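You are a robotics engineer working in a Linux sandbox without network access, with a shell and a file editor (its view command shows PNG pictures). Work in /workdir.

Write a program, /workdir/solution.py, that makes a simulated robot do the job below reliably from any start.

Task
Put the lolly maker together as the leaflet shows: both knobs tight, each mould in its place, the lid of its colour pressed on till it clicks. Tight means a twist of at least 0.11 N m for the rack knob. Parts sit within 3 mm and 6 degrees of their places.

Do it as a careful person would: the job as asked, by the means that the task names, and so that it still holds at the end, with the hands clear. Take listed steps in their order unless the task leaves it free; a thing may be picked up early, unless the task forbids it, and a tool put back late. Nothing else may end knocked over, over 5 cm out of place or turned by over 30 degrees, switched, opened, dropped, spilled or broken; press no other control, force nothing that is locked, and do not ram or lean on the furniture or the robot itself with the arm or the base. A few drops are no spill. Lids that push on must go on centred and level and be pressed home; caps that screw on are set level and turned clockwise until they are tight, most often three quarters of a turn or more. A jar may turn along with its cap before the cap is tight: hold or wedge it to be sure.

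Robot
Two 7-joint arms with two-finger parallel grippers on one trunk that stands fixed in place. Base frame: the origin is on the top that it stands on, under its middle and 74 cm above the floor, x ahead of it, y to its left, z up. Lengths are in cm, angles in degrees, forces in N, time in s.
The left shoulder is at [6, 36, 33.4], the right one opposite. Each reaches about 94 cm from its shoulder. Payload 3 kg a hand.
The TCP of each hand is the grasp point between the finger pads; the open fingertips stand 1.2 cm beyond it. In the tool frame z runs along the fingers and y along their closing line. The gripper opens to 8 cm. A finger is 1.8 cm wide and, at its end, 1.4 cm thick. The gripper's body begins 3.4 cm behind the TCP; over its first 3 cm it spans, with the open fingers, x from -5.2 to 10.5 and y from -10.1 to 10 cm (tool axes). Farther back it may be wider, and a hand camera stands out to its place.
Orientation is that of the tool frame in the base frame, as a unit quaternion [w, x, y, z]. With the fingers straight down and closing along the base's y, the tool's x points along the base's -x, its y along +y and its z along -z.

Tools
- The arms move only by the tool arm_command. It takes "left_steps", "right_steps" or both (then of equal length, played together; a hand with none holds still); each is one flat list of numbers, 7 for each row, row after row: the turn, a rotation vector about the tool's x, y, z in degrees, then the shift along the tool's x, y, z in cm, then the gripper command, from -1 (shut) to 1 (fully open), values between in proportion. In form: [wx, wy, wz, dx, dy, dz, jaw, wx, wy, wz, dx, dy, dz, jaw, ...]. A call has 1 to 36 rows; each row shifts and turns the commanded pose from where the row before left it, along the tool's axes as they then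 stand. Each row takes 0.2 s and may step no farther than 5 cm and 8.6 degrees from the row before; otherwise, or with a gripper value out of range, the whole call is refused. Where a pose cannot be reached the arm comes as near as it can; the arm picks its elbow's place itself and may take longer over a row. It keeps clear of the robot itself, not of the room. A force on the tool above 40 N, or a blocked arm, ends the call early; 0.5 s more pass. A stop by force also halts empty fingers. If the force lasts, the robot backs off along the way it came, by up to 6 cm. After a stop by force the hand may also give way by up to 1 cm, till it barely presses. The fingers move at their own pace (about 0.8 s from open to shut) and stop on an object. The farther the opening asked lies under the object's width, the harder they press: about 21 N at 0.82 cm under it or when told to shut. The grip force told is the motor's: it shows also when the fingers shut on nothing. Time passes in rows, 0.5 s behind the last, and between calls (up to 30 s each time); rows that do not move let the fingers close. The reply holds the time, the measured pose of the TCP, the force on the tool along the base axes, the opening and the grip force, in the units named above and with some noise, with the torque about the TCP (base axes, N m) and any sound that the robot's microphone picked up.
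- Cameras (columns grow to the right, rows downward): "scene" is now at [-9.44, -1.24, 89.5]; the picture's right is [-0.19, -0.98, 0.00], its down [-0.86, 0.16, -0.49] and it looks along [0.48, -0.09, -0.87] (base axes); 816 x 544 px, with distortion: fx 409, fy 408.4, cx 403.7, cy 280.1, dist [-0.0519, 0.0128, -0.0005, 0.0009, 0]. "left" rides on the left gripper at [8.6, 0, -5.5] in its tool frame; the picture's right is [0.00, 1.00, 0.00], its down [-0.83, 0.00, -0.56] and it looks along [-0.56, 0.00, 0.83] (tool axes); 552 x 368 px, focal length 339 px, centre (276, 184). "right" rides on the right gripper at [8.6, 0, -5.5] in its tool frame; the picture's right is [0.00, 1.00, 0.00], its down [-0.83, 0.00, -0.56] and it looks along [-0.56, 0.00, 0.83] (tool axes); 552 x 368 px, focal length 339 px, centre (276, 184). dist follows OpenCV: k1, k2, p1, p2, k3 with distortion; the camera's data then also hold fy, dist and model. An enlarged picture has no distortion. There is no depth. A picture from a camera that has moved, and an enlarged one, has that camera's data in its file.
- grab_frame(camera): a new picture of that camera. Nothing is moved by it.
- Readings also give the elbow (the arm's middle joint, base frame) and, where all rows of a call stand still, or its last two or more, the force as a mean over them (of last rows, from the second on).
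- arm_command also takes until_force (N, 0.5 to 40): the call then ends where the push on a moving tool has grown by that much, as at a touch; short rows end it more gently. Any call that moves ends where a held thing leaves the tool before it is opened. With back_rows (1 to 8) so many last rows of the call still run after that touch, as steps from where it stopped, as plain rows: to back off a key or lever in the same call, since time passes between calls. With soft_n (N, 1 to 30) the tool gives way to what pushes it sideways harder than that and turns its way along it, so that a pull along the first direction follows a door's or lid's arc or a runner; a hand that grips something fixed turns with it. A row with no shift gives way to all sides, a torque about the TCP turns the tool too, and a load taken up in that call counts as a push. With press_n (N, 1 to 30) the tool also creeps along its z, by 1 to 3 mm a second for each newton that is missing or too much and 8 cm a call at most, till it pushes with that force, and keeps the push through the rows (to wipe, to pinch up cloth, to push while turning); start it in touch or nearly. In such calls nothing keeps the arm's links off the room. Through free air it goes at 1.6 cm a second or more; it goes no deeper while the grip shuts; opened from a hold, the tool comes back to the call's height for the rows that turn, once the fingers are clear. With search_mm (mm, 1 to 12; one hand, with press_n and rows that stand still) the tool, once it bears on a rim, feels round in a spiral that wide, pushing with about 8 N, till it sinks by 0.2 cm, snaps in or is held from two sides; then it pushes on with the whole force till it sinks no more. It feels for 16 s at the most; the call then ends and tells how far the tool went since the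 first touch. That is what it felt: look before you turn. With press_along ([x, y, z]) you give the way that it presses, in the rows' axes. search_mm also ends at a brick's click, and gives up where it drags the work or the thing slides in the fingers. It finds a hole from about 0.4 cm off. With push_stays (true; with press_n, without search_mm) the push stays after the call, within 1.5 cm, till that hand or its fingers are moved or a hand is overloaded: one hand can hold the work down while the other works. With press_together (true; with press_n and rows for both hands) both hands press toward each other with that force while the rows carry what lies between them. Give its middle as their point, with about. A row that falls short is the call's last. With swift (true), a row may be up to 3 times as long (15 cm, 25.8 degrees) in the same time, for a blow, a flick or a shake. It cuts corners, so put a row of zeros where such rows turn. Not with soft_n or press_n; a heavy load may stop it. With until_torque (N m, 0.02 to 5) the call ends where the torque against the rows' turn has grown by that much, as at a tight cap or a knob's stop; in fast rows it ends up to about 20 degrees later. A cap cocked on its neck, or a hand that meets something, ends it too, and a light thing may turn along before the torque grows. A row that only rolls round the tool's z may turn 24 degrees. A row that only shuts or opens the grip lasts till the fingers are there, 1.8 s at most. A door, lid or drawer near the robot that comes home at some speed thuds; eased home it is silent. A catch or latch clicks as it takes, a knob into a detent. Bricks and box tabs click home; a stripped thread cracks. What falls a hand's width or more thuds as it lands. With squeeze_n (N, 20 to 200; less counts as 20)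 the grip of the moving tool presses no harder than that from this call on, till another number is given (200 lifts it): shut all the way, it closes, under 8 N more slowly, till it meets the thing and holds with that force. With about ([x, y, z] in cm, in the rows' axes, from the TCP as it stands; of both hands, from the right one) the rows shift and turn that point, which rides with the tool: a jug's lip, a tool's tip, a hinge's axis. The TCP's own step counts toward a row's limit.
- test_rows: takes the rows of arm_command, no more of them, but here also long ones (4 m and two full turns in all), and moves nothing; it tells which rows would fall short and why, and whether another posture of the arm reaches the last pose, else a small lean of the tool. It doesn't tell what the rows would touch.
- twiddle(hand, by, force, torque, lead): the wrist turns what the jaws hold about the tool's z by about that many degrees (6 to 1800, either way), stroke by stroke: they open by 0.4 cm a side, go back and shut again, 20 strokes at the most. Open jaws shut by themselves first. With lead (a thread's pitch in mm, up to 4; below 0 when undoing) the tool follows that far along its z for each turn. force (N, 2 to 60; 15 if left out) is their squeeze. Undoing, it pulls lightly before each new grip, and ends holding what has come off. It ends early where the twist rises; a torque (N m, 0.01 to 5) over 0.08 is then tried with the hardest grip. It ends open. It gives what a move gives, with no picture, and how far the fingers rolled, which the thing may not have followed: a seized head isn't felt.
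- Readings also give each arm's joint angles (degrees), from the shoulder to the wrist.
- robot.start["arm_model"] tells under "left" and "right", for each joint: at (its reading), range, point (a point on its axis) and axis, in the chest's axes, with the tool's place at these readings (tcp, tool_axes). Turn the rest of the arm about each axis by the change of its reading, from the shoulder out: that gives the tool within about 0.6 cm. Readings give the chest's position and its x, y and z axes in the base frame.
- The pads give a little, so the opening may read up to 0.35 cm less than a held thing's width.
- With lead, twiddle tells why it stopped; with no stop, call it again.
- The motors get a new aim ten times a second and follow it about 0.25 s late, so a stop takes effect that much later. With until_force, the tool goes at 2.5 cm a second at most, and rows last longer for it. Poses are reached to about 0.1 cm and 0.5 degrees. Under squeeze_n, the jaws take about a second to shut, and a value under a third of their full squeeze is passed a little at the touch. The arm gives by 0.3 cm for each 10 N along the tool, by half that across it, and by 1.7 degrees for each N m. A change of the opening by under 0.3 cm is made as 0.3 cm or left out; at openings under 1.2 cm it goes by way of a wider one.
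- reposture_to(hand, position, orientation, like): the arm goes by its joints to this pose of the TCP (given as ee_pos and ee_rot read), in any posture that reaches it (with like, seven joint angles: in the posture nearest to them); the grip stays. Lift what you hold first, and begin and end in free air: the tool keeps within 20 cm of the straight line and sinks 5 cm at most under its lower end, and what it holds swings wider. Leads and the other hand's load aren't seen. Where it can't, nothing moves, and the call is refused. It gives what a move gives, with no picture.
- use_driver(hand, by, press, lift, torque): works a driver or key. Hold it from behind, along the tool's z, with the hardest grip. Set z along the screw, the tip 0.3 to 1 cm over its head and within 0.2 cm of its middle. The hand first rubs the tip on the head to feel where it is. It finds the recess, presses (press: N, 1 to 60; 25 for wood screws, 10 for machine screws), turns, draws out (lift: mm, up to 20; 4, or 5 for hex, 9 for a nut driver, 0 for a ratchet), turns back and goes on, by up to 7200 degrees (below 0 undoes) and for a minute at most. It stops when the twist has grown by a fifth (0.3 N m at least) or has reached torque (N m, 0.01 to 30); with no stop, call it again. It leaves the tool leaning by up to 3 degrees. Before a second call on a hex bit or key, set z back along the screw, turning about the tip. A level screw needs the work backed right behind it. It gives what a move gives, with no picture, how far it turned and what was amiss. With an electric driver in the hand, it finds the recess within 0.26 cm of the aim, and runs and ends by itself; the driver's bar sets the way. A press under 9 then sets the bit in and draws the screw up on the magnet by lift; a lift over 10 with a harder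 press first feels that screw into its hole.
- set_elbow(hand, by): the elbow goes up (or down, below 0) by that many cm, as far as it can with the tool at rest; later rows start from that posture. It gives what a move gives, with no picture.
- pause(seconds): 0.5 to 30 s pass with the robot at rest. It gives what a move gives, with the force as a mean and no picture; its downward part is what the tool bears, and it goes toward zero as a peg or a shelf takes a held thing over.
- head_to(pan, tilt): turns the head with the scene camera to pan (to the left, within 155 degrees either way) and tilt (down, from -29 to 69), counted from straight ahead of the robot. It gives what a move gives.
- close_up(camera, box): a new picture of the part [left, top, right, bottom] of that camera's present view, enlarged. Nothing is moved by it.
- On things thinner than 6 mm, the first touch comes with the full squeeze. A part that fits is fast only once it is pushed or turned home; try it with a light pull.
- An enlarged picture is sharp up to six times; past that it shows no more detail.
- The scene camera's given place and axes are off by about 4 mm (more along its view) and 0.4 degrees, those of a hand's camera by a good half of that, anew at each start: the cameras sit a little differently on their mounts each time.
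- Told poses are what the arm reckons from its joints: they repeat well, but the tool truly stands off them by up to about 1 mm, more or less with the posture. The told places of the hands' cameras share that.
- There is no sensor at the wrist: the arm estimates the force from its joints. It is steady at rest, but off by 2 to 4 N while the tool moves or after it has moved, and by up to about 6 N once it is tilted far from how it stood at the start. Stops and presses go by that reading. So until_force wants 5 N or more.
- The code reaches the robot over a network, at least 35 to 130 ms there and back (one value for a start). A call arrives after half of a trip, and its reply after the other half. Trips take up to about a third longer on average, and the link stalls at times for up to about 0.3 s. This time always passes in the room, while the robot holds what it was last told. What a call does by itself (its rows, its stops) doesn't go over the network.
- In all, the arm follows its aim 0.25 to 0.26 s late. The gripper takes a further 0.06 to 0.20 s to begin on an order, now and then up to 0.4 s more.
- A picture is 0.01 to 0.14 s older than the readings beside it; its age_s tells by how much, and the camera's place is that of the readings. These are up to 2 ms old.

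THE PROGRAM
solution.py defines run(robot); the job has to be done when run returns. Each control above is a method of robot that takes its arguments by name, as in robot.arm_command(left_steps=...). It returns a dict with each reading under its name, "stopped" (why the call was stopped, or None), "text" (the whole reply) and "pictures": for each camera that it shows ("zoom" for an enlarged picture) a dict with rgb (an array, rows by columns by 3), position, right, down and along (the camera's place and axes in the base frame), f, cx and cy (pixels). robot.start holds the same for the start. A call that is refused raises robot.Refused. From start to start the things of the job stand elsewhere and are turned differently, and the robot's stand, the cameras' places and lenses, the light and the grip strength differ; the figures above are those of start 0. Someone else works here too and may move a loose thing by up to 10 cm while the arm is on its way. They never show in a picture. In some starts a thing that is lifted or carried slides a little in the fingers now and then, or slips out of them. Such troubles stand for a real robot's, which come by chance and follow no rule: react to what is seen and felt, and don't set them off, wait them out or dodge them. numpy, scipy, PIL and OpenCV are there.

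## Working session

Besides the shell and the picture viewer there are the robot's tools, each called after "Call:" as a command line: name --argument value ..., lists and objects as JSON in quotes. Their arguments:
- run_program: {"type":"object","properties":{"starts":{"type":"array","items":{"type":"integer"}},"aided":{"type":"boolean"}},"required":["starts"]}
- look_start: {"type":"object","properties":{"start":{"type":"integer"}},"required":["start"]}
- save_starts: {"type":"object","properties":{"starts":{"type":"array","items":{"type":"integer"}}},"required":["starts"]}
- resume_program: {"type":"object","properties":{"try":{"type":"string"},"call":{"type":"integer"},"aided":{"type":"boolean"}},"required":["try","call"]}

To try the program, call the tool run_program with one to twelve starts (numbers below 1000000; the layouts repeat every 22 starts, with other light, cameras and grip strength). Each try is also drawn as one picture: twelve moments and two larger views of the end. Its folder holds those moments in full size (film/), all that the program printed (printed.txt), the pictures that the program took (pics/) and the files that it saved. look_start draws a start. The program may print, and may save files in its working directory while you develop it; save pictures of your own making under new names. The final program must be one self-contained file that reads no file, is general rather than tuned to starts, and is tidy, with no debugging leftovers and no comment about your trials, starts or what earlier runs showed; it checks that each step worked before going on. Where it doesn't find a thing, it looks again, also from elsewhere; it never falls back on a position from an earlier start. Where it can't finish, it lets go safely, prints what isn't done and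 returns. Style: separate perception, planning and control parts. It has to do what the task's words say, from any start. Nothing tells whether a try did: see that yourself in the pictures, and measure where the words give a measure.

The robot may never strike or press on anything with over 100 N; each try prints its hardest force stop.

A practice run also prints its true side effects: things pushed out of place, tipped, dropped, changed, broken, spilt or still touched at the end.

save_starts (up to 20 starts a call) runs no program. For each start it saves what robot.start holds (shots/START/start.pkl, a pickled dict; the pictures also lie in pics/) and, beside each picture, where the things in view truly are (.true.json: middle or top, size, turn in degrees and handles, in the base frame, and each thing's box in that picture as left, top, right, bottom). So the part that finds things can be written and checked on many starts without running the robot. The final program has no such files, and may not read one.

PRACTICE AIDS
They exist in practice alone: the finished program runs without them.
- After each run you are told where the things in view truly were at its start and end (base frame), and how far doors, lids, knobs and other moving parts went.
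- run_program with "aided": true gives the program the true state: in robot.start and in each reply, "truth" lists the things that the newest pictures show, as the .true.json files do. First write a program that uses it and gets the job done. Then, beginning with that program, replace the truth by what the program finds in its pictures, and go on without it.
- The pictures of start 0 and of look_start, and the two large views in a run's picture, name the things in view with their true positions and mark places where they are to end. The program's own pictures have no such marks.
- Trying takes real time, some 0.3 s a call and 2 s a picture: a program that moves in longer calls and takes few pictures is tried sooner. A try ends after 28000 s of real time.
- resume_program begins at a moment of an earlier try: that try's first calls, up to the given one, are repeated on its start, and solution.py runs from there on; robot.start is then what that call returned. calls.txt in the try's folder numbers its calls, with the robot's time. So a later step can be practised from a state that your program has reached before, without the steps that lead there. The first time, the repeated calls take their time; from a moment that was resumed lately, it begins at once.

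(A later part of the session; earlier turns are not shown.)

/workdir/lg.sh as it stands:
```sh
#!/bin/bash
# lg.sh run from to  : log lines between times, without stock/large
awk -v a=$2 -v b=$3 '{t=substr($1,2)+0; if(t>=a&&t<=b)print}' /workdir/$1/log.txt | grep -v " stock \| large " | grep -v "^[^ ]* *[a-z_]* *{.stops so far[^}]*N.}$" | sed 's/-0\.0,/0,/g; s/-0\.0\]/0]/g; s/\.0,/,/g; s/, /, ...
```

```bash
cd /workdir && sed -n 1,100p src/25_grips.py; cat src/50_job.py
```

```text
# ======================================================================
# Planning: grips and ways to them
# ======================================================================

# What a grip is good for: putting the thing in its place, passing it to the other hand, or only moving it.
PLACE, PASS, MOVE = "place", "pass", "move"
DETOUR = {PLACE: 2.0, PASS: 6.0, MOVE: 14.0}
AWKWARD = 26.0    # a pick that costs more than this is made only if nothing better can be had


@dataclass(eq=False)
class Grip:
    """A way to hold a thing."""
    use: str
    tool: Pose      # in the thing's frame
    width: float
    gap: float      # the opening on the way there
    cost: float
    lean: float = 0.0
    skew: Pose = HOME    # how far the hand comes askew; the pads square the thing up as they close

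    @property
    def holds(self):
        """The thing's pose in the closed hand."""
        return self.skew @ self.tool.inverse()


def grips_across(use, site, width, leans, spares, backs=(0.0,), cost=0.0, per_degree=0.0):
    """Grips that close across a thing's axis, at the height site(lean), from all round."""
    return [Grip(use, Pose((0, 0, site(lean)), pointing_down(roll, lean)) @ Pose((0, 0, -back)), width, width + spare,
                 cost + abs(lean) / 14 * (use == PLACE) + (abs(lean) - leans[0]) * per_degree
                 + spares[0] - spare + 2.5 * back, lean)
            for lean in sorted({*leans, *(-lean for lean in leans)})
            for roll in range(0, 360, 15) for spare in spares for back in backs]


def tips_at(height):
    """The site at which the lowest corner of a leaning finger comes down to the height."""
    return lambda lean: height + FINGERTIP * np.cos(np.radians(lean)) + 0.9 * abs(np.sin(np.radians(lean)))


def grips_along(radius, z, width, gaps, nods=(0,), twists=(0,), cost=1.0):
    """Grips that close along a thing's axis, for a thing that lies in a narrow place."""
    grips = []
    for roll, side, gap, nod, twist in itertools.product(range(0, 360, 15), (-90, 90), gaps, nods, twists):
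        square = Pose(direction(roll) * radius + z * Z, turn(Z, roll) @ turn(Y, -90) @ turn(Z, side))
        skew = Pose(R=turn(X, nod) @ turn(Z, twist))
        extra = (abs(nod) + abs(twist)) / 20 + gaps[0] - gap
        grips.append(Grip(MOVE, square @ skew, width, gap, cost + extra, skew=skew))
    return grips


def grips_askew(grips):
    """The same grips, turned round the upright of a thing that lies on its side, for where nothing else has room."""
    askew = []
    for grip, angle in itertools.product(grips, (-32, -20, 20, 32)):
        skew = Pose(R=turn(unit(grip.tool.axis * (1, 1, 0)) @ grip.tool.R, angle))
        askew.append(replace(grip, tool=grip.tool @ skew, skew=skew, gap=grip.gap + abs(angle) / 15,
                             cost=grip.cost + abs(angle) / 10))
    return askew


SIDEWAYS = (85, 100, 115, 130, 145, 160, 180)
GRIPS = {
    "rack": [Grip(PLACE, Pose((x, y, z), pointing_down(yaw, lean)), 2.68, 4.2,
                  abs(lean) / 7 + (yaw * y < 0) + 12 * (z - 0.9), lean)
             for x in (-2.8, 2.8) for y in (-2.9, 2.9) for yaw in (-90, 90) for lean in (0, -10, 10, -20, 20)
             for z in (0.9, 1.4, 1.6)],
    "knob": [*grips_across(PLACE, tips_at(0.25), KNOB_WIDTH, (0, 8, 16, 26, 36, 48), (2.2, 1.2), (0.0, 0.3)),
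             # To turn a fallen knob up, the hand leans one way to take it and the other way to set it down.
             *grips_across(MOVE, lambda lean: 0.9, KNOB_WIDTH, (45, 60, 75, 90), (2.2, 1.2), (0.3, 0.6, 0.9),
                           per_degree=0.15),
             *grips_across(MOVE, lambda lean: KNOB_HEIGHT - tips_at(0.25)(180 - lean), KNOB_WIDTH, (135, 150, 180),
                           (2.2, 1.2), (0.0, 0.3), per_degree=0.15)],
    "mould": [*grips_across(PLACE, tips_at(4.5), 3.35, (0, 10, 20, 32), (2.0, 1.1)),
              *grips_across(PLACE, lambda lean: 5.6, 3.35, (45, 58), (2.0, 1.1), (0.0, 0.3), 4.0),
              *grips_across(PASS, lambda lean: 1.7, 2.8, SIDEWAYS, (2.2, 1.2), (0.1, 0.45)),
              *grips_across(MOVE, lambda lean: 4.0, 3.1, (45, 58, 72, 85), (2.2, 1.2), (0.0, 0.4)),
              *grips_askew(grips_across(MOVE, lambda lean: 1.8, 3.1, (115, 130, 137), (1.2,), (0.6,))),
              *grips_askew(grips_across(MOVE, lambda lean: 4.4, 3.5, (45, 60), (1.2,), (0.6,))),
              *grips_along(1.45, MOULD_HEIGHT / 2, MOULD_HEIGHT, (8.0,))],
    "lid": [*grips_across(PLACE, tips_at(0.95), 1.45, (0, 10, 20, 32), (2.2, 1.2)),
            *grips_across(PASS, lambda lean: -3.2, 0.5, SIDEWAYS, (2.4, 1.4)),
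            *grips_across(PASS, lambda lean: -4.2, 0.5, SIDEWAYS, (2.4, 1.4), (0.0, 0.5), 1.0),
            *grips_across(PASS, lambda lean: -2.3, 0.5, SIDEWAYS[:4], (2.4, 1.4), (0.0, 0.6), 1.0),
            *grips_across(PASS, lambda lean: -0.15, 4.2, SIDEWAYS[:3], (1.6, 1.0), cost=4.0),
            *grips_across(MOVE, lambda lean: 2.4, 1.45, (45, 60, 75, 90, 105), (2.0, 1.0), (0.0, 0.5)),
            *grips_along(2.2, -0.1, 1.0, (3.0, 2.4), (0, -12, 12, -24, 24), (0, -20, 20)),
            *grips_along(2.65, -0.05, 0.7, (2.8,), (0, -12, 12, -20, 20), (0, -20, 20), 3.0)],
}
FINGER_POINTS = np.vstack([box.surface(0.7) for box in finger_boxes(1e-3)])
BODY_POINTS = np.vstack([box.surface(1.3) for box in HAND_BODY])
HAND_POINTS = np.vstack([FINGER_POINTS, BODY_POINTS[BODY_POINTS[:, 2] > -9]])
HAND_SIDES = np.outer(np.sign(HAND_POINTS[:, 1]) * (np.arange(len(HAND_POINTS)) < len(FINGER_POINTS)), Y)


def squeeze_cost(tools, gaps, way, solids, floors):
    """What it costs that the open hand passes near things on its way to each pose; infinite if it would touch."""


# ======================================================================
# The job: the leaflet's steps
# ======================================================================

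@dataclass(eq=False)
class Step:
    kind: str
    colour: str
    seat: Pose      # in the stand's frame
    name: str
    failures: int = 0
    shunned: list = field(default_factory=list)    # the tool poses of grips that came to nothing

    def takes(self, thing):
        return (thing.kind, thing.colour) == (self.kind, self.colour)


def leaflet_steps(plan):
    places = [f"{row} {column}" for row in ("back", "front") for column in ("left", "middle", "right")]
    steps = [Step("rack", "blue", Pose((0, 0, POST_TOP)), "the rack")]
    steps += [Step("knob", "blue", Pose((*stud, RACK_TOP)), f"the {side} knob")
              for stud, side in zip(STUDS, ("left", "right"))]
    for kind, z in (("mould", PLATE_TOP), ("lid", PLATE_TOP + MOULD_HEIGHT)):
        steps += [Step(kind, colour, Pose((*seat, z)), f"the {colour} {kind} at the {place}")
                  for colour, seat, place in zip(plan, SEATS, places)]
    return steps


class Job:
    PATIENCE = 10    # failures allowed in one step

    def __init__(self, robot):
        self.arms, self.world = Arms(robot), World()
        self.motion = Motion(self.arms, self.world)
        self.scout, self.planner = Scout(Eyes(self.arms), self.motion), Planner(self.motion)
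        self.handler = Handler(self.scout, self.planner)
        self.steps, self.doubtful = [], None

    def left_to_do(self):
        seated = [self.world.seated(step.kind, step.seat) for step in self.steps]
        return [step for step, thing in zip(self.steps, seated) if not (thing and thing.fast)]

    def run(self):
        self.scout.get_bearings()
        self.steps = leaflet_steps(self.scout.plan)
        self.survey()
        for _ in range(3):
            if not self.work_through():
                return
            _TAG[0] = "audit"  #DEV
            self.survey([self.world.stand.centre + 5 * Z])
            log("AUDIT", [step.name for step in self.left_to_do()])  #DEV

    def work_through(self):
        """Does the steps that are left, in their order; False if there are none, or if one keeps failing."""
        if not self.left_to_do():
            return False
        while self.left_to_do():
            step = self.left_to_do()[0]
            log("STEP", step.name)  #DEV
            try:
                self.work_on(step)
            except MISHAPS as trouble:
                print(f"Trouble with {step.name}: {trouble}.")
                log("TROUBLE", trouble, "" if isinstance(trouble, Trouble) else __import__("traceback").format_exc())  #DEV
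                step.failures += 1
                if step.failures > self.PATIENCE:
                    return False
                self.recover(step)
        return True

    def work_on(self, step):
        """Takes one step a stage further."""
        world, handler = self.world, self.handler
        seated, self.motion.leeway = world.seated(step.kind, step.seat), 0.0
        if world.held:
            self.deliver(step, next(iter(world.held)))
        elif seated:
            self.doubtful = world.on_stand(seated).centre
            (handler.screw if step.kind == "knob" else handler.reseat)(seated)
        else:
            self.fetch(step)

    def picks(self, step, things):
        """The ways to pick up a part for a step, or else something that is in the way: (thing, reach, seat)."""
        world, planner = self.world, self.planner

        def ways_to(candidates, seat):
            reaches = [(thing, planner.pick(thing, seat, step.shunned), seat) for thing in candidates]
            return [choice for choice in reaches if choice[1]]

        strays = ways_to([thing for thing in world.loose if world.is_on_stand(thing) and thing not in things], None)
        direct = strays or ways_to(things, step.seat)
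        cost = min((reach.cost for _, reach, _ in direct), default=np.inf)
        if strays or cost < AWKWARD:
            return direct
        return ways_to([other for thing in things for other in planner.in_the_way(thing, cost - 1.5)], None) or direct

    def fetch(self, step):
        """Makes the easiest of the picks for a step."""
        world = self.world
        things = [thing for thing in world.loose if step.takes(thing)]
        self.doubtful = things[0].centre if things else None
        for self.motion.leeway in (0.0, 1.2, 2.4, 3.6):
            choices = self.picks(step, things)
            if choices:
                break
        else:
            raise Trouble(f"no {step.kind} for it is to be {'got at' if things else 'found'}")
        thing, reach, seat = min(choices, key=lambda choice: choice[1].cost - 30 * world.is_on_stand(choice[0]))
        if thing.kind == "rack" and seat:
            self.doubtful = world.stand.centre
            self.handler.sight_stand(thing, reach, seat)
        self.doubtful = thing.centre
        try:
            hand = self.handler.pick(thing, reach, seat, step.shunned)
        except Trouble:
            step.shunned.append(reach.tool)
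            raise
        self.doubtful = None
        if seat is None:
            self.put_aside(step, hand)

    def deliver(self, step, hand):
        """Brings a held thing to its place, by way of the other hand or of the table if its grip asks for that."""
        handler, held = self.handler, self.world.held[hand]
        use = handler.grips[hand].use if step.takes(held) else MOVE
        self.doubtful = self.world.stand.pose(step.seat.p)
        if not ((use == PLACE and handler.place(hand, step.seat)) or (use == PASS and handler.pass_over(hand))):
            self.put_aside(step, hand)

    def put_aside(self, step, hand):
        step.failures += 1
        thing = self.handler.set_down(hand)
        if thing.kind == "knob" and thing.pose.tilt > 170:    # looking round would not show which way up it is
            self.world.loose.append(thing)
        else:
            self.survey([thing.centre])
        if step.failures > self.PATIENCE:
            raise Trouble("the parts have been moved about too often")

    def clear_hands(self):
        for hand in HANDS:
            try:
                self.handler.clear(hand)
            except Trouble as trouble:
                print(f"While clearing the hands: {trouble}.")

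    def survey(self, doubtful=(), thorough=False):
        """Looks round, and notes any loose part that turns out to sit in its place."""
        world = self.world
        self.scout.survey(doubtful, thorough)
        for step, thing in itertools.product(self.steps, list(world.loose)):
            off = (world.stand.pose @ step.seat).local(thing.pose.p)
            if (step.takes(thing) and not world.seated(step.kind, step.seat) and thing.pose.tilt < 8
                    and norm(off[:2]) < 0.4 and abs(off[2]) < SLACK[step.kind] + 0.15):
                world.loose.remove(thing)
                world.mounted.append(Thing(step.kind, step.colour, step.seat, fast=step.kind in ("rack", "mould")))

    def recover(self, step):
        self.clear_hands()
        lost = not any(map(step.takes, [*self.world.loose, *self.world.held.values()])) and step.failures > 1
        try:
            self.survey([] if self.doubtful is None else [self.doubtful], lost)
        except MISHAPS as trouble:
            print(f"While looking round: {trouble}.")
            log("TROUBLE looking", trouble, "" if isinstance(trouble, Trouble) else __import__("traceback").format_exc())  #DEV

    def finish(self):
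        """Puts down whatever is still held and takes the hands well clear."""
        self.clear_hands()
        for hand in HANDS:
            try:
                if hand in self.world.held:
                    self.handler.set_down(hand)
                self.motion.park(hand)
            except Trouble as trouble:
                print(f"While finishing: {trouble}.")


def run(robot):
    job = Job(robot)
    _begin(robot, job)  #DEV
    try:
        job.run()
    except MISHAPS as trouble:
        print(f"Giving up: {trouble}.")
        log("GIVING UP", __import__("traceback").format_exc())  #DEV
    job.finish()
    left = [step.name for step in job.left_to_do()] if job.steps else ["the whole job"]
    print(f"Not done: {', '.join(left)}." if left else "The lolly maker is put together.")
```

```bash
cd /workdir && cat src/45_handler.py
```

```text
# ======================================================================
# The job: handling the things
# ======================================================================

# For each kind: how far over its seat it first meets anything, may be let go, and may be seen to sit afterwards.
ENTRY = {"rack": STUD_TOP - POST_TOP, "knob": STUD_TOP - RACK_TOP, "mould": RACK_TOP - PLATE_TOP, "lid": 0.7}
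SLACK = {"rack": 0.35, "knob": 0.85, "mould": 0.25, "lid": 0.45}
HIGHEST = {"rack": 0.6, "knob": 1.5, "mould": 0.45, "lid": 0.9}
NUDGES = [(0, 0, 0), *circle(0.17, 0, 6)[[0, 3, 1, 4, 2, 5]]]
SWING, NOTCH, MOST_STROKES = 140, 18, 13    # the wrist swings so far either way to turn a knob, notch by notch
TRIAL_LIFT = 3.4    # lifted by this much, a lid's stick is still in its mould and the mould still in the rack


class Handler:
    """Picks things up, passes them on, puts them in their places, screws and presses."""

    def __init__(self, scout, planner):
        self.scout, self.planner = scout, planner
        self.eyes, self.motion, self.arms, self.world = scout.eyes, scout.motion, scout.arms, scout.world
        self.exits = {}    # for each hand that is down among the things, the shift that takes it out again
        self.grips, self.openings = {}, {}

    def hover(self, reach):
        """Travels to where the straight way to a pose begins, and comes to rest there."""
        self.motion.go(reach.hand, reach.q)
        self.openings[reach.hand] = reach.gap
        if reach.hand in self.world.held:
            self.arms.rest(reach.hand)
        else:
            self.arms.set_gap(reach.hand, reach.gap)

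    def advance(self, hand, goal, way, force=7.0):
        """Goes straight in to the goal, or until it is stopped twice at one place; returns how far it stopped short."""
        arms, step, short = self.arms, 0.5, np.inf
        self.exits.setdefault(hand, (way, arms.pose(hand).p @ way))
        while True:
            stopped = self.motion.move(hand, goal, step, until_force=force)
            if not stopped:
                arms.settle(hand, goal, 0.08, 0.5)
            step, before, short = 0.25, short, norm(goal.p - arms.pose(hand).p)
            log("  advance", hand, "short", goal.p - arms.pose(hand).p, "force", arms.force(hand))  #DEV
            if not stopped or short < 0.35 or short > before - 0.3:
                return short

    def enter(self, hand, goal, way):
        """Brings an empty hand to the goal."""
        self.exits[hand] = way, self.arms.pose(hand).p @ way
        self.motion.move(hand, goal.shifted(way * min(5.0, (self.arms.pose(hand).p - goal.p) @ way)), 1.5)
        if self.advance(hand, goal, way) > 0.4:
            raise Trouble(f"the {hand} hand is stopped on its way in")

    def withdraw(self, hand):
        if hand in self.exits:
            way, level = self.exits.pop(hand)
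            pose = self.arms.pose(hand)
            rise = max(level - pose.p @ way, 0.1)
            rows = self.arms.rows_to(hand, pose.shifted(min(rise, 2.0) * way), 0.5)
            rows += self.arms.rows_to(hand, pose.shifted(rise * way), 1.3, pose.shifted(min(rise, 2.0) * way))
            self.arms.play(hand, rows)
            self.motion.check_grip(hand)

    def let_go(self, hand, gap):
        self.world.held.pop(hand, None)
        self.arms.set_gap(hand, gap)
        self.withdraw(hand)

    def clear(self, hand):
        """Takes a hand out from among the things; an empty one opens first."""
        self.motion.check_grip(hand)
        if hand in self.exits and hand not in self.world.held:
            self.arms.set_gap(hand, self.openings[hand])
        self.withdraw(hand)

    def close_on(self, hand, width, thing):
        """Shuts the fingers on a thing; a part of the stand that turns out not to be there is forgotten."""
        self.arms.set_gap(hand, 0)
        gap = self.arms.gap(hand)
        log("  closed", hand, "gap", gap, "for", width, "force", self.arms.force(hand))  #DEV
        if gap < width / 2 and thing in self.world.mounted:
            self.world.mounted.remove(thing)
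        if not max(width - 0.55, EMPTY) < gap < width + 0.7:
            self.clear(hand)
            raise Trouble(f"the {hand} hand has missed the {thing}")

    def take(self, thing, reach):
        """Closes on a thing where the reach has it, and notes it as held."""
        hand, grip = reach.hand, reach.grip
        self.enter(hand, reach.tool, reach.way)
        self.close_on(hand, grip.width, thing)
        self.grips[hand] = grip
        self.world.held[hand] = replace(thing, pose=grip.holds, views=())

    def pick(self, thing, reach, seat, shunned):
        """Lifts a loose thing and returns the hand that holds it."""
        for tries_left in (2, 1, 0):
            log("pick", thing, thing.centre, "tilt", thing.pose.tilt, reach.hand, reach.grip.use, reach.grip.lean, reach.grip.width, reach.gap, "cost", reach.cost, reach.q)  #DEV
            self.motion.park(other_hand(reach.hand))
            self.hover(reach)
            site, before = thing.pose.local(reach.tool.p), thing
            thing = self.scout.confirm(before, reach.hand, len(shunned) < 2)
            if thing.kind == "rack":
                turned = norm(rotvec(before.pose.R.T @ thing.pose.R)) > 1.5
            else:    # the others are round
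                site, turned = site * Z, angle_between(thing.pose.axis, before.pose.axis) > 4
            shift = thing.pose(site) - before.pose(site)
            if not tries_left or (norm(shift) < 0.35 and not turned):
                break
            reach = self.planner.pick(thing, seat, shunned)
            if not reach:
                raise Trouble(f"there is no grip on the {thing}")
        self.take(thing, replace(reach, tool=reach.tool.shifted(shift)))
        self.world.loose.remove(thing)
        self.withdraw(reach.hand)
        _TAG[0] = "held"  #DEV
        self.scout.check_held(reach.hand, [self.eyes.look(reach.hand)])
        return reach.hand

    def pass_over(self, giver):
        """Passes a thing to the other hand; False if there is no way to."""
        world, arms, taker = self.world, self.arms, other_hand(giver)
        q = self.planner.meeting(giver)
        if q is None:
            return False
        self.motion.park(taker)
        self.motion.go(giver, q)
        arms.rest(giver)
        _TAG[0] = "pass"  #DEV
        self.scout.check_held(giver, [self.eyes.look(giver)])
        for tries_left in (1, 0):
            reach = self.planner.take_over(giver, arms.joints(giver))
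            if not reach:
                return False
            log("pass", arms.pose(giver).p, arms.joints(giver), reach.tool.p, reach.q, reach.cost)  #DEV
            self.hover(reach)
            self.motion.check_grip(giver)
            before = world.in_hand(giver, arms.pose(giver))
            self.scout.check_held(giver, [self.eyes.look(giver), self.eyes.look(taker, before.centre, 18)])
            thing = world.in_hand(giver, arms.pose(giver))
            if not tries_left or angle_between(thing.pose.axis, before.pose.axis) < 6:
                break
        rot = swing(reach.tool.axis, -thing.pose.axis) @ reach.tool.R
        self.grips[giver] = replace(self.grips[giver], use=MOVE)    # should the other hand miss it, it is put down
        self.take(thing, replace(reach, tool=Pose(thing.pose(reach.grip.tool.p), rot), way=thing.pose.axis))
        tool = arms.pose(giver)
        self.exits[giver] = -tool.axis, 7 - tool.p @ tool.axis
        self.let_go(giver, arms.gap(giver) + 2.4)
        self.withdraw(taker)
        return True

    def set_down(self, hand):
        """Puts a held thing on a free part of the table and returns it as it was let go."""
        arms = self.arms
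        reach = self.planner.set_down(hand, self.world.held[hand], self.grips[hand].width)
        if not reach:
            raise Trouble(f"there is no room to put the {self.world.held[hand]} down")
        log("set down", hand, reach.tool.p)  #DEV
        self.motion.park(other_hand(hand))
        self.hover(reach)
        self.advance(hand, reach.tool, Z, force=5.0)
        thing = self.world.in_hand(hand, arms.pose(hand))
        self.let_go(hand, reach.gap)
        return thing

    def aim(self, hand, seat):
        """Looks, and returns the tool pose that puts the held thing in its seat, turned as it is now."""
        world = self.world
        _TAG[0] = "aim"  #DEV
        view = self.eyes.look(hand)
        self.motion.check_grip(hand)
        self.scout.check_stand(view)
        self.scout.check_held(hand, [view])
        thing, target = world.in_hand(hand, self.arms.pose(hand)), world.stand.pose @ seat
        if thing.kind == "rack":
            target = target @ flat_pose(0, 0, 0, 180 * (thing.pose.R[:, 0] @ target.R[:, 0] < 0))
        else:
            target = Pose(target.p, swing(thing.pose.axis, Z) @ thing.pose.R)
        return tool_for(world.held[hand], target)

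    def sight_stand(self, thing, reach, seat):
        """Looks at the stand from where the hand will bring a thing that is going to block its view."""
        placing = self.planner.place(reach.hand, thing.at(reach.grip.holds), seat, reach.grip.width, thing)
        if placing:
            self.motion.park(other_hand(reach.hand))
            self.hover(placing)
            _TAG[0] = "sight"  #DEV
            self.scout.check_stand(self.eyes.look(reach.hand))

    def place(self, hand, seat):
        """Puts the held thing in its seat and lets go; False if it cannot go there with this grip."""
        world = self.world
        for _ in range(3):
            reach = self.planner.place(hand, world.held[hand], seat, self.grips[hand].width)
            if not reach:
                return False
            log("place", hand, reach.tool.p, "tilt", 180 - reach.tool.tilt, reach.gap, "cost", reach.cost, reach.q)  #DEV
            self.motion.park(other_hand(hand))
            self.hover(reach)
            goal = self.aim(hand, seat)
            if norm(goal.p - reach.tool.p) < 0.8 and norm(rotvec(goal.R.T @ reach.tool.R)) < 6:
                break
        self.put_in(hand, seat, goal, reach.gap)
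        return True

    def put_in(self, hand, seat, goal, gap):
        """Lowers the held thing into its seat, presses it on if it is a lid, lets go and checks it."""
        thing, clicks = replace(self.world.held[hand], pose=seat), self.arms.clicks
        self.lower(hand, seat, goal)
        if thing.kind == "lid" and not thing.fast:
            self.press(hand, clicks)
        self.let_go(hand, gap)
        thing.fast |= thing.kind in ("rack", "mould") or (thing.kind == "lid" and self.arms.clicks > clicks)
        height = self.scout.check_seated(thing, hand)
        if height > HIGHEST[thing.kind] or (thing.kind == "knob" and height < KNOB_LOWEST):
            raise Trouble(f"the {thing} does not sit at the right height")
        self.world.mounted.append(thing)

    def lower(self, hand, seat, goal):
        """Lowers the held thing into its seat, with a fresh look just over it and small shifts if it sticks.

        A thing that may have caught is never lifted out again, for the stand would come with it.
        """
        arms, kind = self.arms, self.world.held[hand].kind
        over = (ENTRY[kind] + 0.7) * Z
        self.exits.setdefault(hand, (Z, arms.pose(hand).p[2]))
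        arms.move(hand, Pose((*goal.p[:2], arms.pose(hand).p[2]), goal.R), 1.0)
        if self.advance(hand, goal.shifted(over), Z) > 0.5:
            raise Trouble(f"the {kind} meets something over its place")
        goal, start = self.aim(hand, seat), over
        for nudge in NUDGES[:3 if kind == "knob" else None]:
            arms.settle(hand, goal.shifted(start + nudge))
            height = self.sink(hand, goal.shifted(nudge), SLACK[kind])
            if kind == "knob" and height > SLACK[kind]:
                height -= self.coax(hand)
            if height < SLACK[kind]:
                return
            start = (height + 0.35) * Z
        if kind != "knob" and height > ENTRY[kind] - 0.3:
            raise Trouble(f"the {kind} does not go into its place")

    def sink(self, hand, goal, slack):
        """Goes down to the goal, or until the held thing is stopped twice at one height; returns that height."""
        arms, heights = self.arms, [np.inf]
        while len(heights) < 5:
            pose = arms.pose(hand)
            near = Pose((*goal.p[:2], min(goal.p[2] + slack + 0.55, pose.p[2] - 0.05)), goal.R)
            rows = arms.rows_to(hand, near, 0.35) + arms.rows_to(hand, goal.shifted(-0.1 * Z), 0.12, near)
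            arms.play(hand, rows, until_force=5.5)
            self.motion.check_grip(hand)
            heights.append(arms.pose(hand).p[2] - goal.p[2])
            log("  sunk", arms.pose(hand).p - goal.p, "force", arms.force(hand))  #DEV
            if heights[-1] < slack or heights[-1] > heights[-2] - 0.15:
                break
        return heights[-1]

    def coax(self, hand):
        """Presses a knob that bears on its stud's tip, and if that fails feels round; returns how far it sank."""
        start = self.arms.pose(hand).p
        for options in ({}, {"search_mm": 3}):
            self.arms.press(hand, 8, **options)
            sunk = (start - self.arms.pose(hand).p)[2]
            log("  coaxed", options, self.arms.pose(hand).p - start, "force", self.arms.force(hand))  #DEV
            if sunk > 0.3:
                break
        return sunk

    def press(self, hand, clicks):
        """Presses down, ever harder until there has been a click."""
        arms = self.arms
        for force in (12, 20, 30):
            arms.press(hand, force)
            log("  press", force, arms.pose(hand).p, arms.force(hand))  #DEV
            if arms.clicks > clicks:
                break

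    def reseat(self, lid):
        """Lifts a lid that has not clicked a little way: either its mould comes along, or it is pressed on afresh."""
        world, arms = self.world, self.arms
        at, seat = lid.pose((0, 0, 2.2)), lid.pose
        reach = cheapest(self.planner.at_stand(hand, at, range(0, 360, 15), 3.4) for hand in HANDS)
        if not reach:
            raise Trouble(f"there is no way to the {lid}")
        hand = reach.hand
        self.motion.park(other_hand(hand))
        self.grasp_stand(reach, at, 1.45, lid)
        world.mounted.remove(lid)
        world.held[hand] = lid.at(arms.pose(hand).inverse() @ world.stand.pose @ seat)
        self.grips[hand] = Grip(PLACE, world.held[hand].pose.inverse(), 1.45, reach.gap, 0.0)
        arms.move(hand, arms.pose(hand).shifted(TRIAL_LIFT * Z), 0.5)
        goal = self.aim(hand, seat)
        world.held[hand].fast = self.scout.is_lifted(world.seated("mould", seat.shifted(-MOULD_HEIGHT * Z)), hand)
        self.put_in(hand, seat, goal, reach.gap)
        if not world.seated("lid", seat).fast:
            raise Trouble(f"the {lid} does not click")

    def grasp_stand(self, reach, at, width, thing):
        """Closes a hand on a part of the stand."""
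        self.hover(reach)
        _TAG[0] = "grasp"  #DEV
        self.scout.check_stand(self.eyes.look(reach.hand))
        self.enter(reach.hand, Pose(self.world.stand.pose(at), reach.tool.R), Z)
        self.close_on(reach.hand, width, thing)

    def screw(self, knob):
        """Screws a knob down until it is tight, while the other hand holds the stand by the far end."""
        world, arms = self.world, self.arms
        at = knob.pose((0, 0, FINGERTIP + 0.65))    # the turning fingers have to stay well over the rack
        far = vec(-knob.pose.p[0], 0, POST_TOP + 0.55)
        hold = self.planner.to_hold(far, at)
        if not hold:
            raise Trouble("the stand cannot be held")
        holder, hand = hold.hand, other_hand(hold.hand)
        self.motion.park(hand)
        self.grasp_stand(hold, far, KNOB_WIDTH, world.stand)
        reach = self.planner.to_knob(hand, at, arms.joints(holder))
        if not reach:
            self.motion.barred[holder].append(hold.q)
            raise Trouble("there is no way to the knob")
        log("screw", hand, reach.q, hold.q)  #DEV
        self.grasp_stand(reach, at, KNOB_WIDTH, knob)
        tight = self.wind_down(hand, knob)
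        self.let_go(hand, reach.gap if arms.gap(hand) > EMPTY else 0)
        height = self.scout.check_seated(knob, hand)
        knob.fast = bool(tight) and abs(height) < 0.35
        self.let_go(holder, hold.gap)
        if tight is False and height < -0.1:
            print("A knob lies on the rack and turns freely, so it is upside down.")
            world.mounted.remove(knob)
            world.loose.append(turned_over(world.on_stand(knob.at(knob.pose.shifted(-KNOB_CHAMFER * Z)))))
        elif not knob.fast:
            raise Trouble("the knob is not down and tight")

    def wind_down(self, hand, knob):
        """Turns the gripped knob: True once it is tight, False if it goes on turning freely, None if the grip is lost.

        The wrist feels twist too coarsely to tell when it is tight. But when the knob's corners prise
        the shut fingers apart, the twist is well over what is asked for. The stroke ends there,
        since a knob that goes on slipping walks out of the pads; a fresh grip confirms it.
        """
        arms, middle, prised = self.arms, self.arms.pose(hand).p, 0
        for _ in range(MOST_STROKES):
            arms.set_gap(hand, KNOB_WIDTH + 1.3)
            arms.roll(hand, -KNOB_FACET * ((arms.rolled(hand) + SWING) // KNOB_FACET))
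            tool = arms.pose(hand)
            arms.settle(hand, Pose(middle, swing(tool.axis, -Z) @ tool.R), 0.08, 0.6)
            self.grip_flats(hand, knob)
            least = arms.gap(hand)
            for _ in np.arange(arms.rolled(hand), SWING, NOTCH):
                if arms.roll(hand, NOTCH) or arms.gap(hand) < KNOB_FLATS - 0.2:
                    return None
                log("    rolled", arms.gap(hand), arms.pose(hand).p - middle, arms.force(hand), arms.force(other_hand(hand)), arms.reply[hand + "_torque"][2], arms.joints(hand).round())  #DEV
                least = min(least, arms.gap(hand))
                if arms.gap(hand) > least + 0.09:
                    prised += 1
                    break
            else:
                prised = 0
            if prised == 2:
                return True
        return False

    def grip_flats(self, hand, knob):
        """Shuts the fingers on two flats of a knob; the opening tells how far they are off, but not which way."""
        arms, off = self.arms, 0.0
        self.close_on(hand, KNOB_WIDTH, knob)
        for other_way in (False, True) * 2:
            if arms.gap(hand) < KNOB_FLATS + 0.05:
                break
            off = -2 * off if other_way else KNOB_FACET / 2 - np.degrees(np.arccos(min(arms.gap(hand) / KNOB_WIDTH, 1)))
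            arms.set_gap(hand, KNOB_WIDTH + 1.0)
            arms.roll(hand, off)
            self.close_on(hand, KNOB_WIDTH, knob)
```

```bash
cd /workdir && tail -130 runs/040_start209/log.txt | grep -v " stock \| large " | cut -c1-330 | head -100
```

```text
[1098] mounted 6 loose 9
[1098] STEP the green mould at the front left
[1098]     test right [17.83, -39.73, 1.94] [-0.08, 0.38, -0.92] : row 2 (row 2: joint 2, 4 at its end (1 is at the shoulder); short by 17.0 cm and 27.0 degrees; no clear posture reaches the last pose from here)
[1098]     test right [17.83, -39.73, 1.94] [-0.08, 0.38, -0.92] : row 2 (row 2: joint 2, 4 at its end (1 is at the shoulder); short by 17.0 cm and 27.0 degrees; no clear posture reaches the last pose from here)
[1098] TROUBLE no mould for it is to be got at 
[1128]   stand [-0.01, 0.01, -0.0] -0.01 sup 0.93 0.63
[1128] mounted 6 loose 9
[1128] STEP the green mould at the front left
[1128] TROUBLE no mould for it is to be got at 
[1158]   stand [0.02, 0.01, -0.0] -0.02 sup 0.93 0.63
[1158] mounted 6 loose 9
[1158] STEP the green mould at the front left
[1158]     test right [17.82, -39.72, 1.97] [-0.08, 0.38, -0.92] : row 2 (row 2: joint 2, 4 at its end (1 is at the shoulder); short by 17.0 cm and 27.0 degrees; no clear posture reaches the last pose from here)
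[1158]     test right [17.82, -39.72, 1.97] [-0.08, 0.38, -0.92] : row 2 (row 2: joint 2, 4 at its end (1 is at the shoulder); short by 17.0 cm and 27.0 degrees; no clear posture reaches the last pose from here)
[1158] TROUBLE no mould for it is to be got at 
[1190]   stand [-0.0, 0.0, -0.0] 0.01 sup 0.93 0.63
[1190] mounted 6 loose 9
[1190] STEP the green mould at the front left
[1190]     test right [19.42, -37.27, 1.38] [-0.04, -0.07, -1.0] : row 2 (row 2: joint 2, 4 at its end (1 is at the shoulder); short by 22.4 cm and 39.0 degrees; no clear posture reaches the last pose from here)
[1190]     test right [19.42, -37.27, 1.38] [-0.04, -0.07, -1.0] : row 2 (row 2: joint 2, 4 at its end (1 is at the shoulder); short by 22.4 cm and 39.0 degrees; no clear posture reaches the last pose from here)
[1190]     test right [19.42, -37.27, 1.38] [-0.04, -0.07, -1.0] : row 2 (row 2: joint 2, 4 at its end (1 is at the shoulder); short by 22.4 cm and 39.0 degrees; no clear posture reaches the last pose from here)
[1190] TROUBLE no mould for it is to be got at 
[1221]   stand [0.0, -0.02, -0.0] 0.03 sup 0.92 0.63
[1221] mounted 6 loose 9
[1221] STEP the green mould at the front left
[1221] TROUBLE no mould for it is to be got at 
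[1250]   stand [-0.02, -0.0, -0.0] -0.0 sup 0.92 0.63
[1250] mounted 6 loose 9
[1250] STEP the green mould at the front left
[1250]     test right [17.88, -39.73, 2.03] [-0.08, 0.38, -0.92] : row 2 (row 2: joint 2, 4 at its end (1 is at the shoulder); short by 17.0 cm and 27.0 degrees; no clear posture reaches the last pose from here)
[1250]     test right [17.88, -39.73, 2.03] [-0.08, 0.38, -0.92] : row 2 (row 2: joint 2, 4 at its end (1 is at the shoulder); short by 17.0 cm and 27.0 degrees; no clear posture reaches the last pose from here)
[1250] TROUBLE no mould for it is to be got at 
[1282]   stand [0.01, -0.0, -0.0] 0.0 sup 0.93 0.63
[1282] mounted 6 loose 9
[1282] STEP the green mould at the front left
[1282]     test right [17.82, -39.73, 1.95] [-0.07, 0.39, -0.92] : row 2 (row 2: joint 2, 4 at its end (1 is at the shoulder); short by 17.0 cm and 27.0 degrees; no clear posture reaches the last pose from here)
[1282]     test right [17.82, -39.73, 1.95] [-0.07, 0.39, -0.92] : row 2 (row 2: joint 2, 4 at its end (1 is at the shoulder); short by 17.0 cm and 27.0 degrees; no clear posture reaches the last pose from here)
[1282] TROUBLE no mould for it is to be got at 
```

```bash
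cd /workdir && grep -n "STEP" runs/040_start209/log.txt | sed -n 1,30p | cut -c1-100; ./lg.sh runs/040_start209 780 1100 300 | head -80
```

```text
38:[207] STEP the rack
46:[254] STEP the rack
58:[276] STEP the left knob
65:[305] STEP the left knob
76:[329] STEP the left knob
226:[556] STEP the right knob
233:[580] STEP the right knob
244:[604] STEP the right knob
394:[812] STEP the red mould at the back left
401:[839] STEP the red mould at the back left
412:[864] STEP the yellow mould at the back middle
419:[889] STEP the yellow mould at the back middle
436:[916] STEP the green mould at the back right
443:[934] STEP the green mould at the back right
453:[963] STEP the green mould at the front left
487:[1009] STEP the green mould at the front left
506:[1036] STEP the green mould at the front left
525:[1065] STEP the green mould at the front left
549:[1098] STEP the green mould at the front left
570:[1128] STEP the green mould at the front left
589:[1158] STEP the green mould at the front left
610:[1190] STEP the green mould at the front left
632:[1221] STEP the green mould at the front left
651:[1250] STEP the green mould at the front left
672:[1282] STEP the green mould at the front left
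[780] rolled 2.46 [-0.03,0.04,-0.04] [2.1,2.4,-0.5] [-4.6,-1.1,-1.6] 0.02 [-30,42,53,126,-56,40,-141.0]
[780] rolled 2.46 [-0.03,0.01,-0.05] [4.1,1.5,0.1] [-4.6,-0.5,-1.2] -0.06 [-32,44,55,126,-58,42,-158.0]
[781] rolled 2.46 [-0.01,-0.09,-0.06] [0.7,2,-0.4] [-3.2,-0.5,-1.6] -0.01 [-33,45,57,126,-60,44,-174.0]
[786] closed left gap 2.46 for 2.64 force [0.5,1.7,-0.2]
[787] rolled 2.46 [-0.02,-0.04,-0.04] [0.2,-0.4,0.4] [-2,0,-1.3] -0.07 [-2,28,25,129,-25,28,11.0]
[788] rolled 2.46 [-0.02,-0.03,-0.04] [0.7,1.2,-0.2] [-1.7,0.4,-1.5] 0.0 [-5,29,28,129,-28,28,-5.0]
[789] rolled 2.46 [0,-0.03,-0.04] [-0.6,0.5,1.2] [-2,0.1,-1.3] 0.12 [-8,30,31,129,-31,29,-20.0]
[790] rolled 2.46 [-0.01,-0.03,-0.05] [0.9,1.1,0.6] [-2.1,0.2,-1.1] 0.11 [-12,31,35,128,-36,31,-35.0]
[791] rolled 2.46 [0.01,-0.04,-0.05] [-2.3,1.7,5.7] [-2.9,0.6,-1.3] 0.18 [-15,32,38,128,-39,32,-52.0]
[792] rolled 2.46 [0,-0.08,-0.05] [2.5,0.6,1.1] [-3.6,0.7,-1.3] 0.35 [-18,34,41,128,-42,33,-67.0]
[792] rolled 2.46 [-0.01,-0.07,-0.05] [0.2,-1.4,0.2] [-4.1,0.5,-0.1] 0.3 [-21,35,44,127,-45,34,-83.0]
[793] rolled 2.6 [-0.03,-0.09,-0.06] [-1,0.8,0.5] [-3.3,1.1,-1.2] 0.16 [-23,37,46,127,-48,36,-99.0]
[798] closed left gap 2.6 for 2.64 force [0.2,0,0.0]
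[800] closed left gap 2.6 for 2.64 force [-0.8,1.3,-0.4]
[804] closed left gap 2.48 for 2.64 force [1.4,0.7,0.2]
[804] rolled 2.62 [-0.05,-0.06,-0.03] [-0.2,0.7,1.0] [-2.1,1,-1.7] 0.06 [8,26,16,130,-16,26,54.0]
[808] stand [0,0.09,0.0] -0.47 sup 0.95 0.32
[808] seated knob [-0.03,-0.03,0.1] tilt 0.31 sup 0.96 0.86
[812] STEP the red mould at the back left
[812] pick red mould [28.94,-27.86,4.1] tilt 0.0 left place 0 3.35 5.35 cost 4.94 [32.71,46.96,45.7,94.57,-39.27,55.72,-123.51]
[830] confirm red mould [28.94,-27.86,4.1] shift 0.07 sup 1.0 1.0 share 0.85
[830] joint [28.94,-27.81,4.1] tilt 0.0 sup 0.96
[836] advance left short [0.04,-0.04,-0.02] force [0.3,0.1,-0.3]
[837] closed left gap 3.47 for 3.35 force [0.3,0,-0.1]
[839] held [0,0,0.08] [-0.17,0.56,0.01] sup 1.0 0.51 gap 3.47
[839] STEP the red mould at the back left
[839] place left [37.51,8.83,6.58] tilt 0.59 4.75 cost 1.73 [-16.37,-14.69,59.49,151.33,20.68,38.68,-165.99]
[845] stand [0.08,-0.11,0.0] 0.49 sup 0.96 0.29
[845] held [0,0,-0.02] [0.06,-1.24,0.01] sup 1.0 0.51 gap 3.47
[851] advance left short [0,-0.03,0.03] force [-0.2,1.3,0.6]
[851] stand [-0.03,-0.01,0.0] -0.08 sup 0.87 0.29
[851] held [0,0,0.07] [0.01,0.46,0.02] sup 1.0 0.51 gap 3.47
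[860] STOP row 20 (left hand): force 
[860] sunk [-0.02,-0.08,0.14] force [-0.3,1.4,0.8]
[864] stand [0.02,0.01,0.0] 0.06 sup 0.79 0.32
[864] seated red mould [0.01,-0.02,0.03] tilt 0.36 sup 0.8 0.55
[864] STEP the yellow mould at the back middle
[864] pick yellow mould [55.05,-6.51,3.31] tilt 0.0 right place 0 3.35 5.35 cost 3.43 [28.83,20.41,2.17,122.66,-1.27,36.95,-23.21]
[881] confirm yellow mould [55.05,-6.51,3.31] shift 0.02 sup 1.0 1.0 share 0.9
[881] joint [55.04,-6.53,3.32] tilt 0.0 sup 0.99
[885] advance right short [0.02,0.06,-0.01] force [0.6,-0.5,-3.0]
[886] closed right gap 3.4 for 3.35 force [-2.2,0.3,-1.5]
[889] held [0,0.01,-0.22] [-0.25,-1.24,-0.01] sup 1.0 0.48 gap 3.4
[889] STEP the yellow mould at the back middle
[889] place right [42.69,10.97,6.28] tilt 1.26 4.75 cost 1.47 [21.18,22.48,32.52,115.22,-16.76,47.96,-0.39]
[892] stand [0.06,-0.09,0] 0.19 sup 0.97 0.39
[892] held [0,-0.01,0.01] [-0.36,0.61,-0.01] sup 1.0 0.49 gap 3.4
[899] advance right short [0.05,-0.04,0.0] force [0.4,-0.3,-0.8]
[899] stand [-0.05,0,-0.01] -0.12 sup 0.91 0.37
[899] held [0,0,-0.05] [-0.04,0.97,-0.01] sup 0.84 0.48 gap 3.4
[906] STOP row 17 (right hand): force 
[906] sunk [0.06,0.01,0.55] force [-0.4,-0.5,-0.3]
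[908] STOP row 4 (right hand): force 
[908] sunk [-0.07,0.01,0.5] force [-0.2,-0.6,-1.9]
[910] STOP row 5 (right hand): force 
[910] sunk [0.04,0.06,0.54] force [-0.2,0.1,-0.6]
[912] STOP row 6 (right hand): force 
[912] sunk [-0.01,-0.04,0.22] force [-1.5,-1,-0.4]
[916] stand [0.15,0.04,0] -0.02 sup 0.92 0.42
[916] seated yellow mould [0,-0.01,0.09] tilt 0.14 sup 0.78 0.55
[916] STEP the green mould at the back right
[916] pick green mould [44.32,-15.13,3.3] tilt 0.0 right place 0 3.35 5.35 cost 3.57 [6.46,2.83,21.75,149.7,-2.26,27.68,-7.43]
[923] confirm green mould [44.32,-15.13,3.3] shift 0.04 sup 1.0 1.0 share 0.54
[923] joint [44.35,-15.14,3.3] tilt 0.0 sup 0.9
[930] advance right short [-0.02,0.01,-0.01] force [-1.7,-0.4,-2.6]
[931] closed right gap 3.38 for 3.35 force [-2.2,-1.2,-1.6]
[934] held [0,-0.02,-0.11] [-0.17,-0.14,0] sup 1.0 0.49 gap 3.38
[934] STEP the green mould at the back right
[934] place right [47.93,13.17,6.39] tilt 0.22 4.75 cost 1.59 [29.48,28.09,22.29,104.2,-13.63,50.45,4.37]
[940] stand [0.01,0,0] -0.34 sup 0.97 0.26
[940] held [0,0,0.05] [0.24,1.29,-0.01] sup 1.0 0.49 gap 3.38
[949] advance right short [0.03,0.04,-0.06] force [0.6,-0.4,-2.2]
[949] stand [-0.05,0.05,0.0] -0.19 sup 0.87 0.25
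[949] held [0,0,0.05] [-0.12,-2.33,0.0] sup 0.73 0.5 gap 3.38
[959] sunk [-0.04,0,0.01] force [-0.1,-0.7,1.5]
[963] stand [0.05,-0.04,0] 0.23 sup 0.84 0.27
[963] seated green mould [-0.02,-0.02,0.03] tilt 0.39 sup 0.91 0.53
[963] STEP the green mould at the front left
[963] test right [19.39,-37.11,1.73] [-0.53,-0.43,-0.73] : row 1 (row 1: the arm would meet the robot's body; short by 1.2 cm and 1.0 degrees; no clear posture reaches the last pose from here; it does with the tool turned by [-9,12,0.0] degrees about the
[963] test right [19.39,-37.11,1.73] [-0.6,-0.31,-0.74] : row 1 (row 1: the arm would meet the robot's body; short by 2.5 cm and 2.0 degrees; no clear posture reaches the last pose from here; it does with the tool turned by [-12,6,7.0] degrees about the
```

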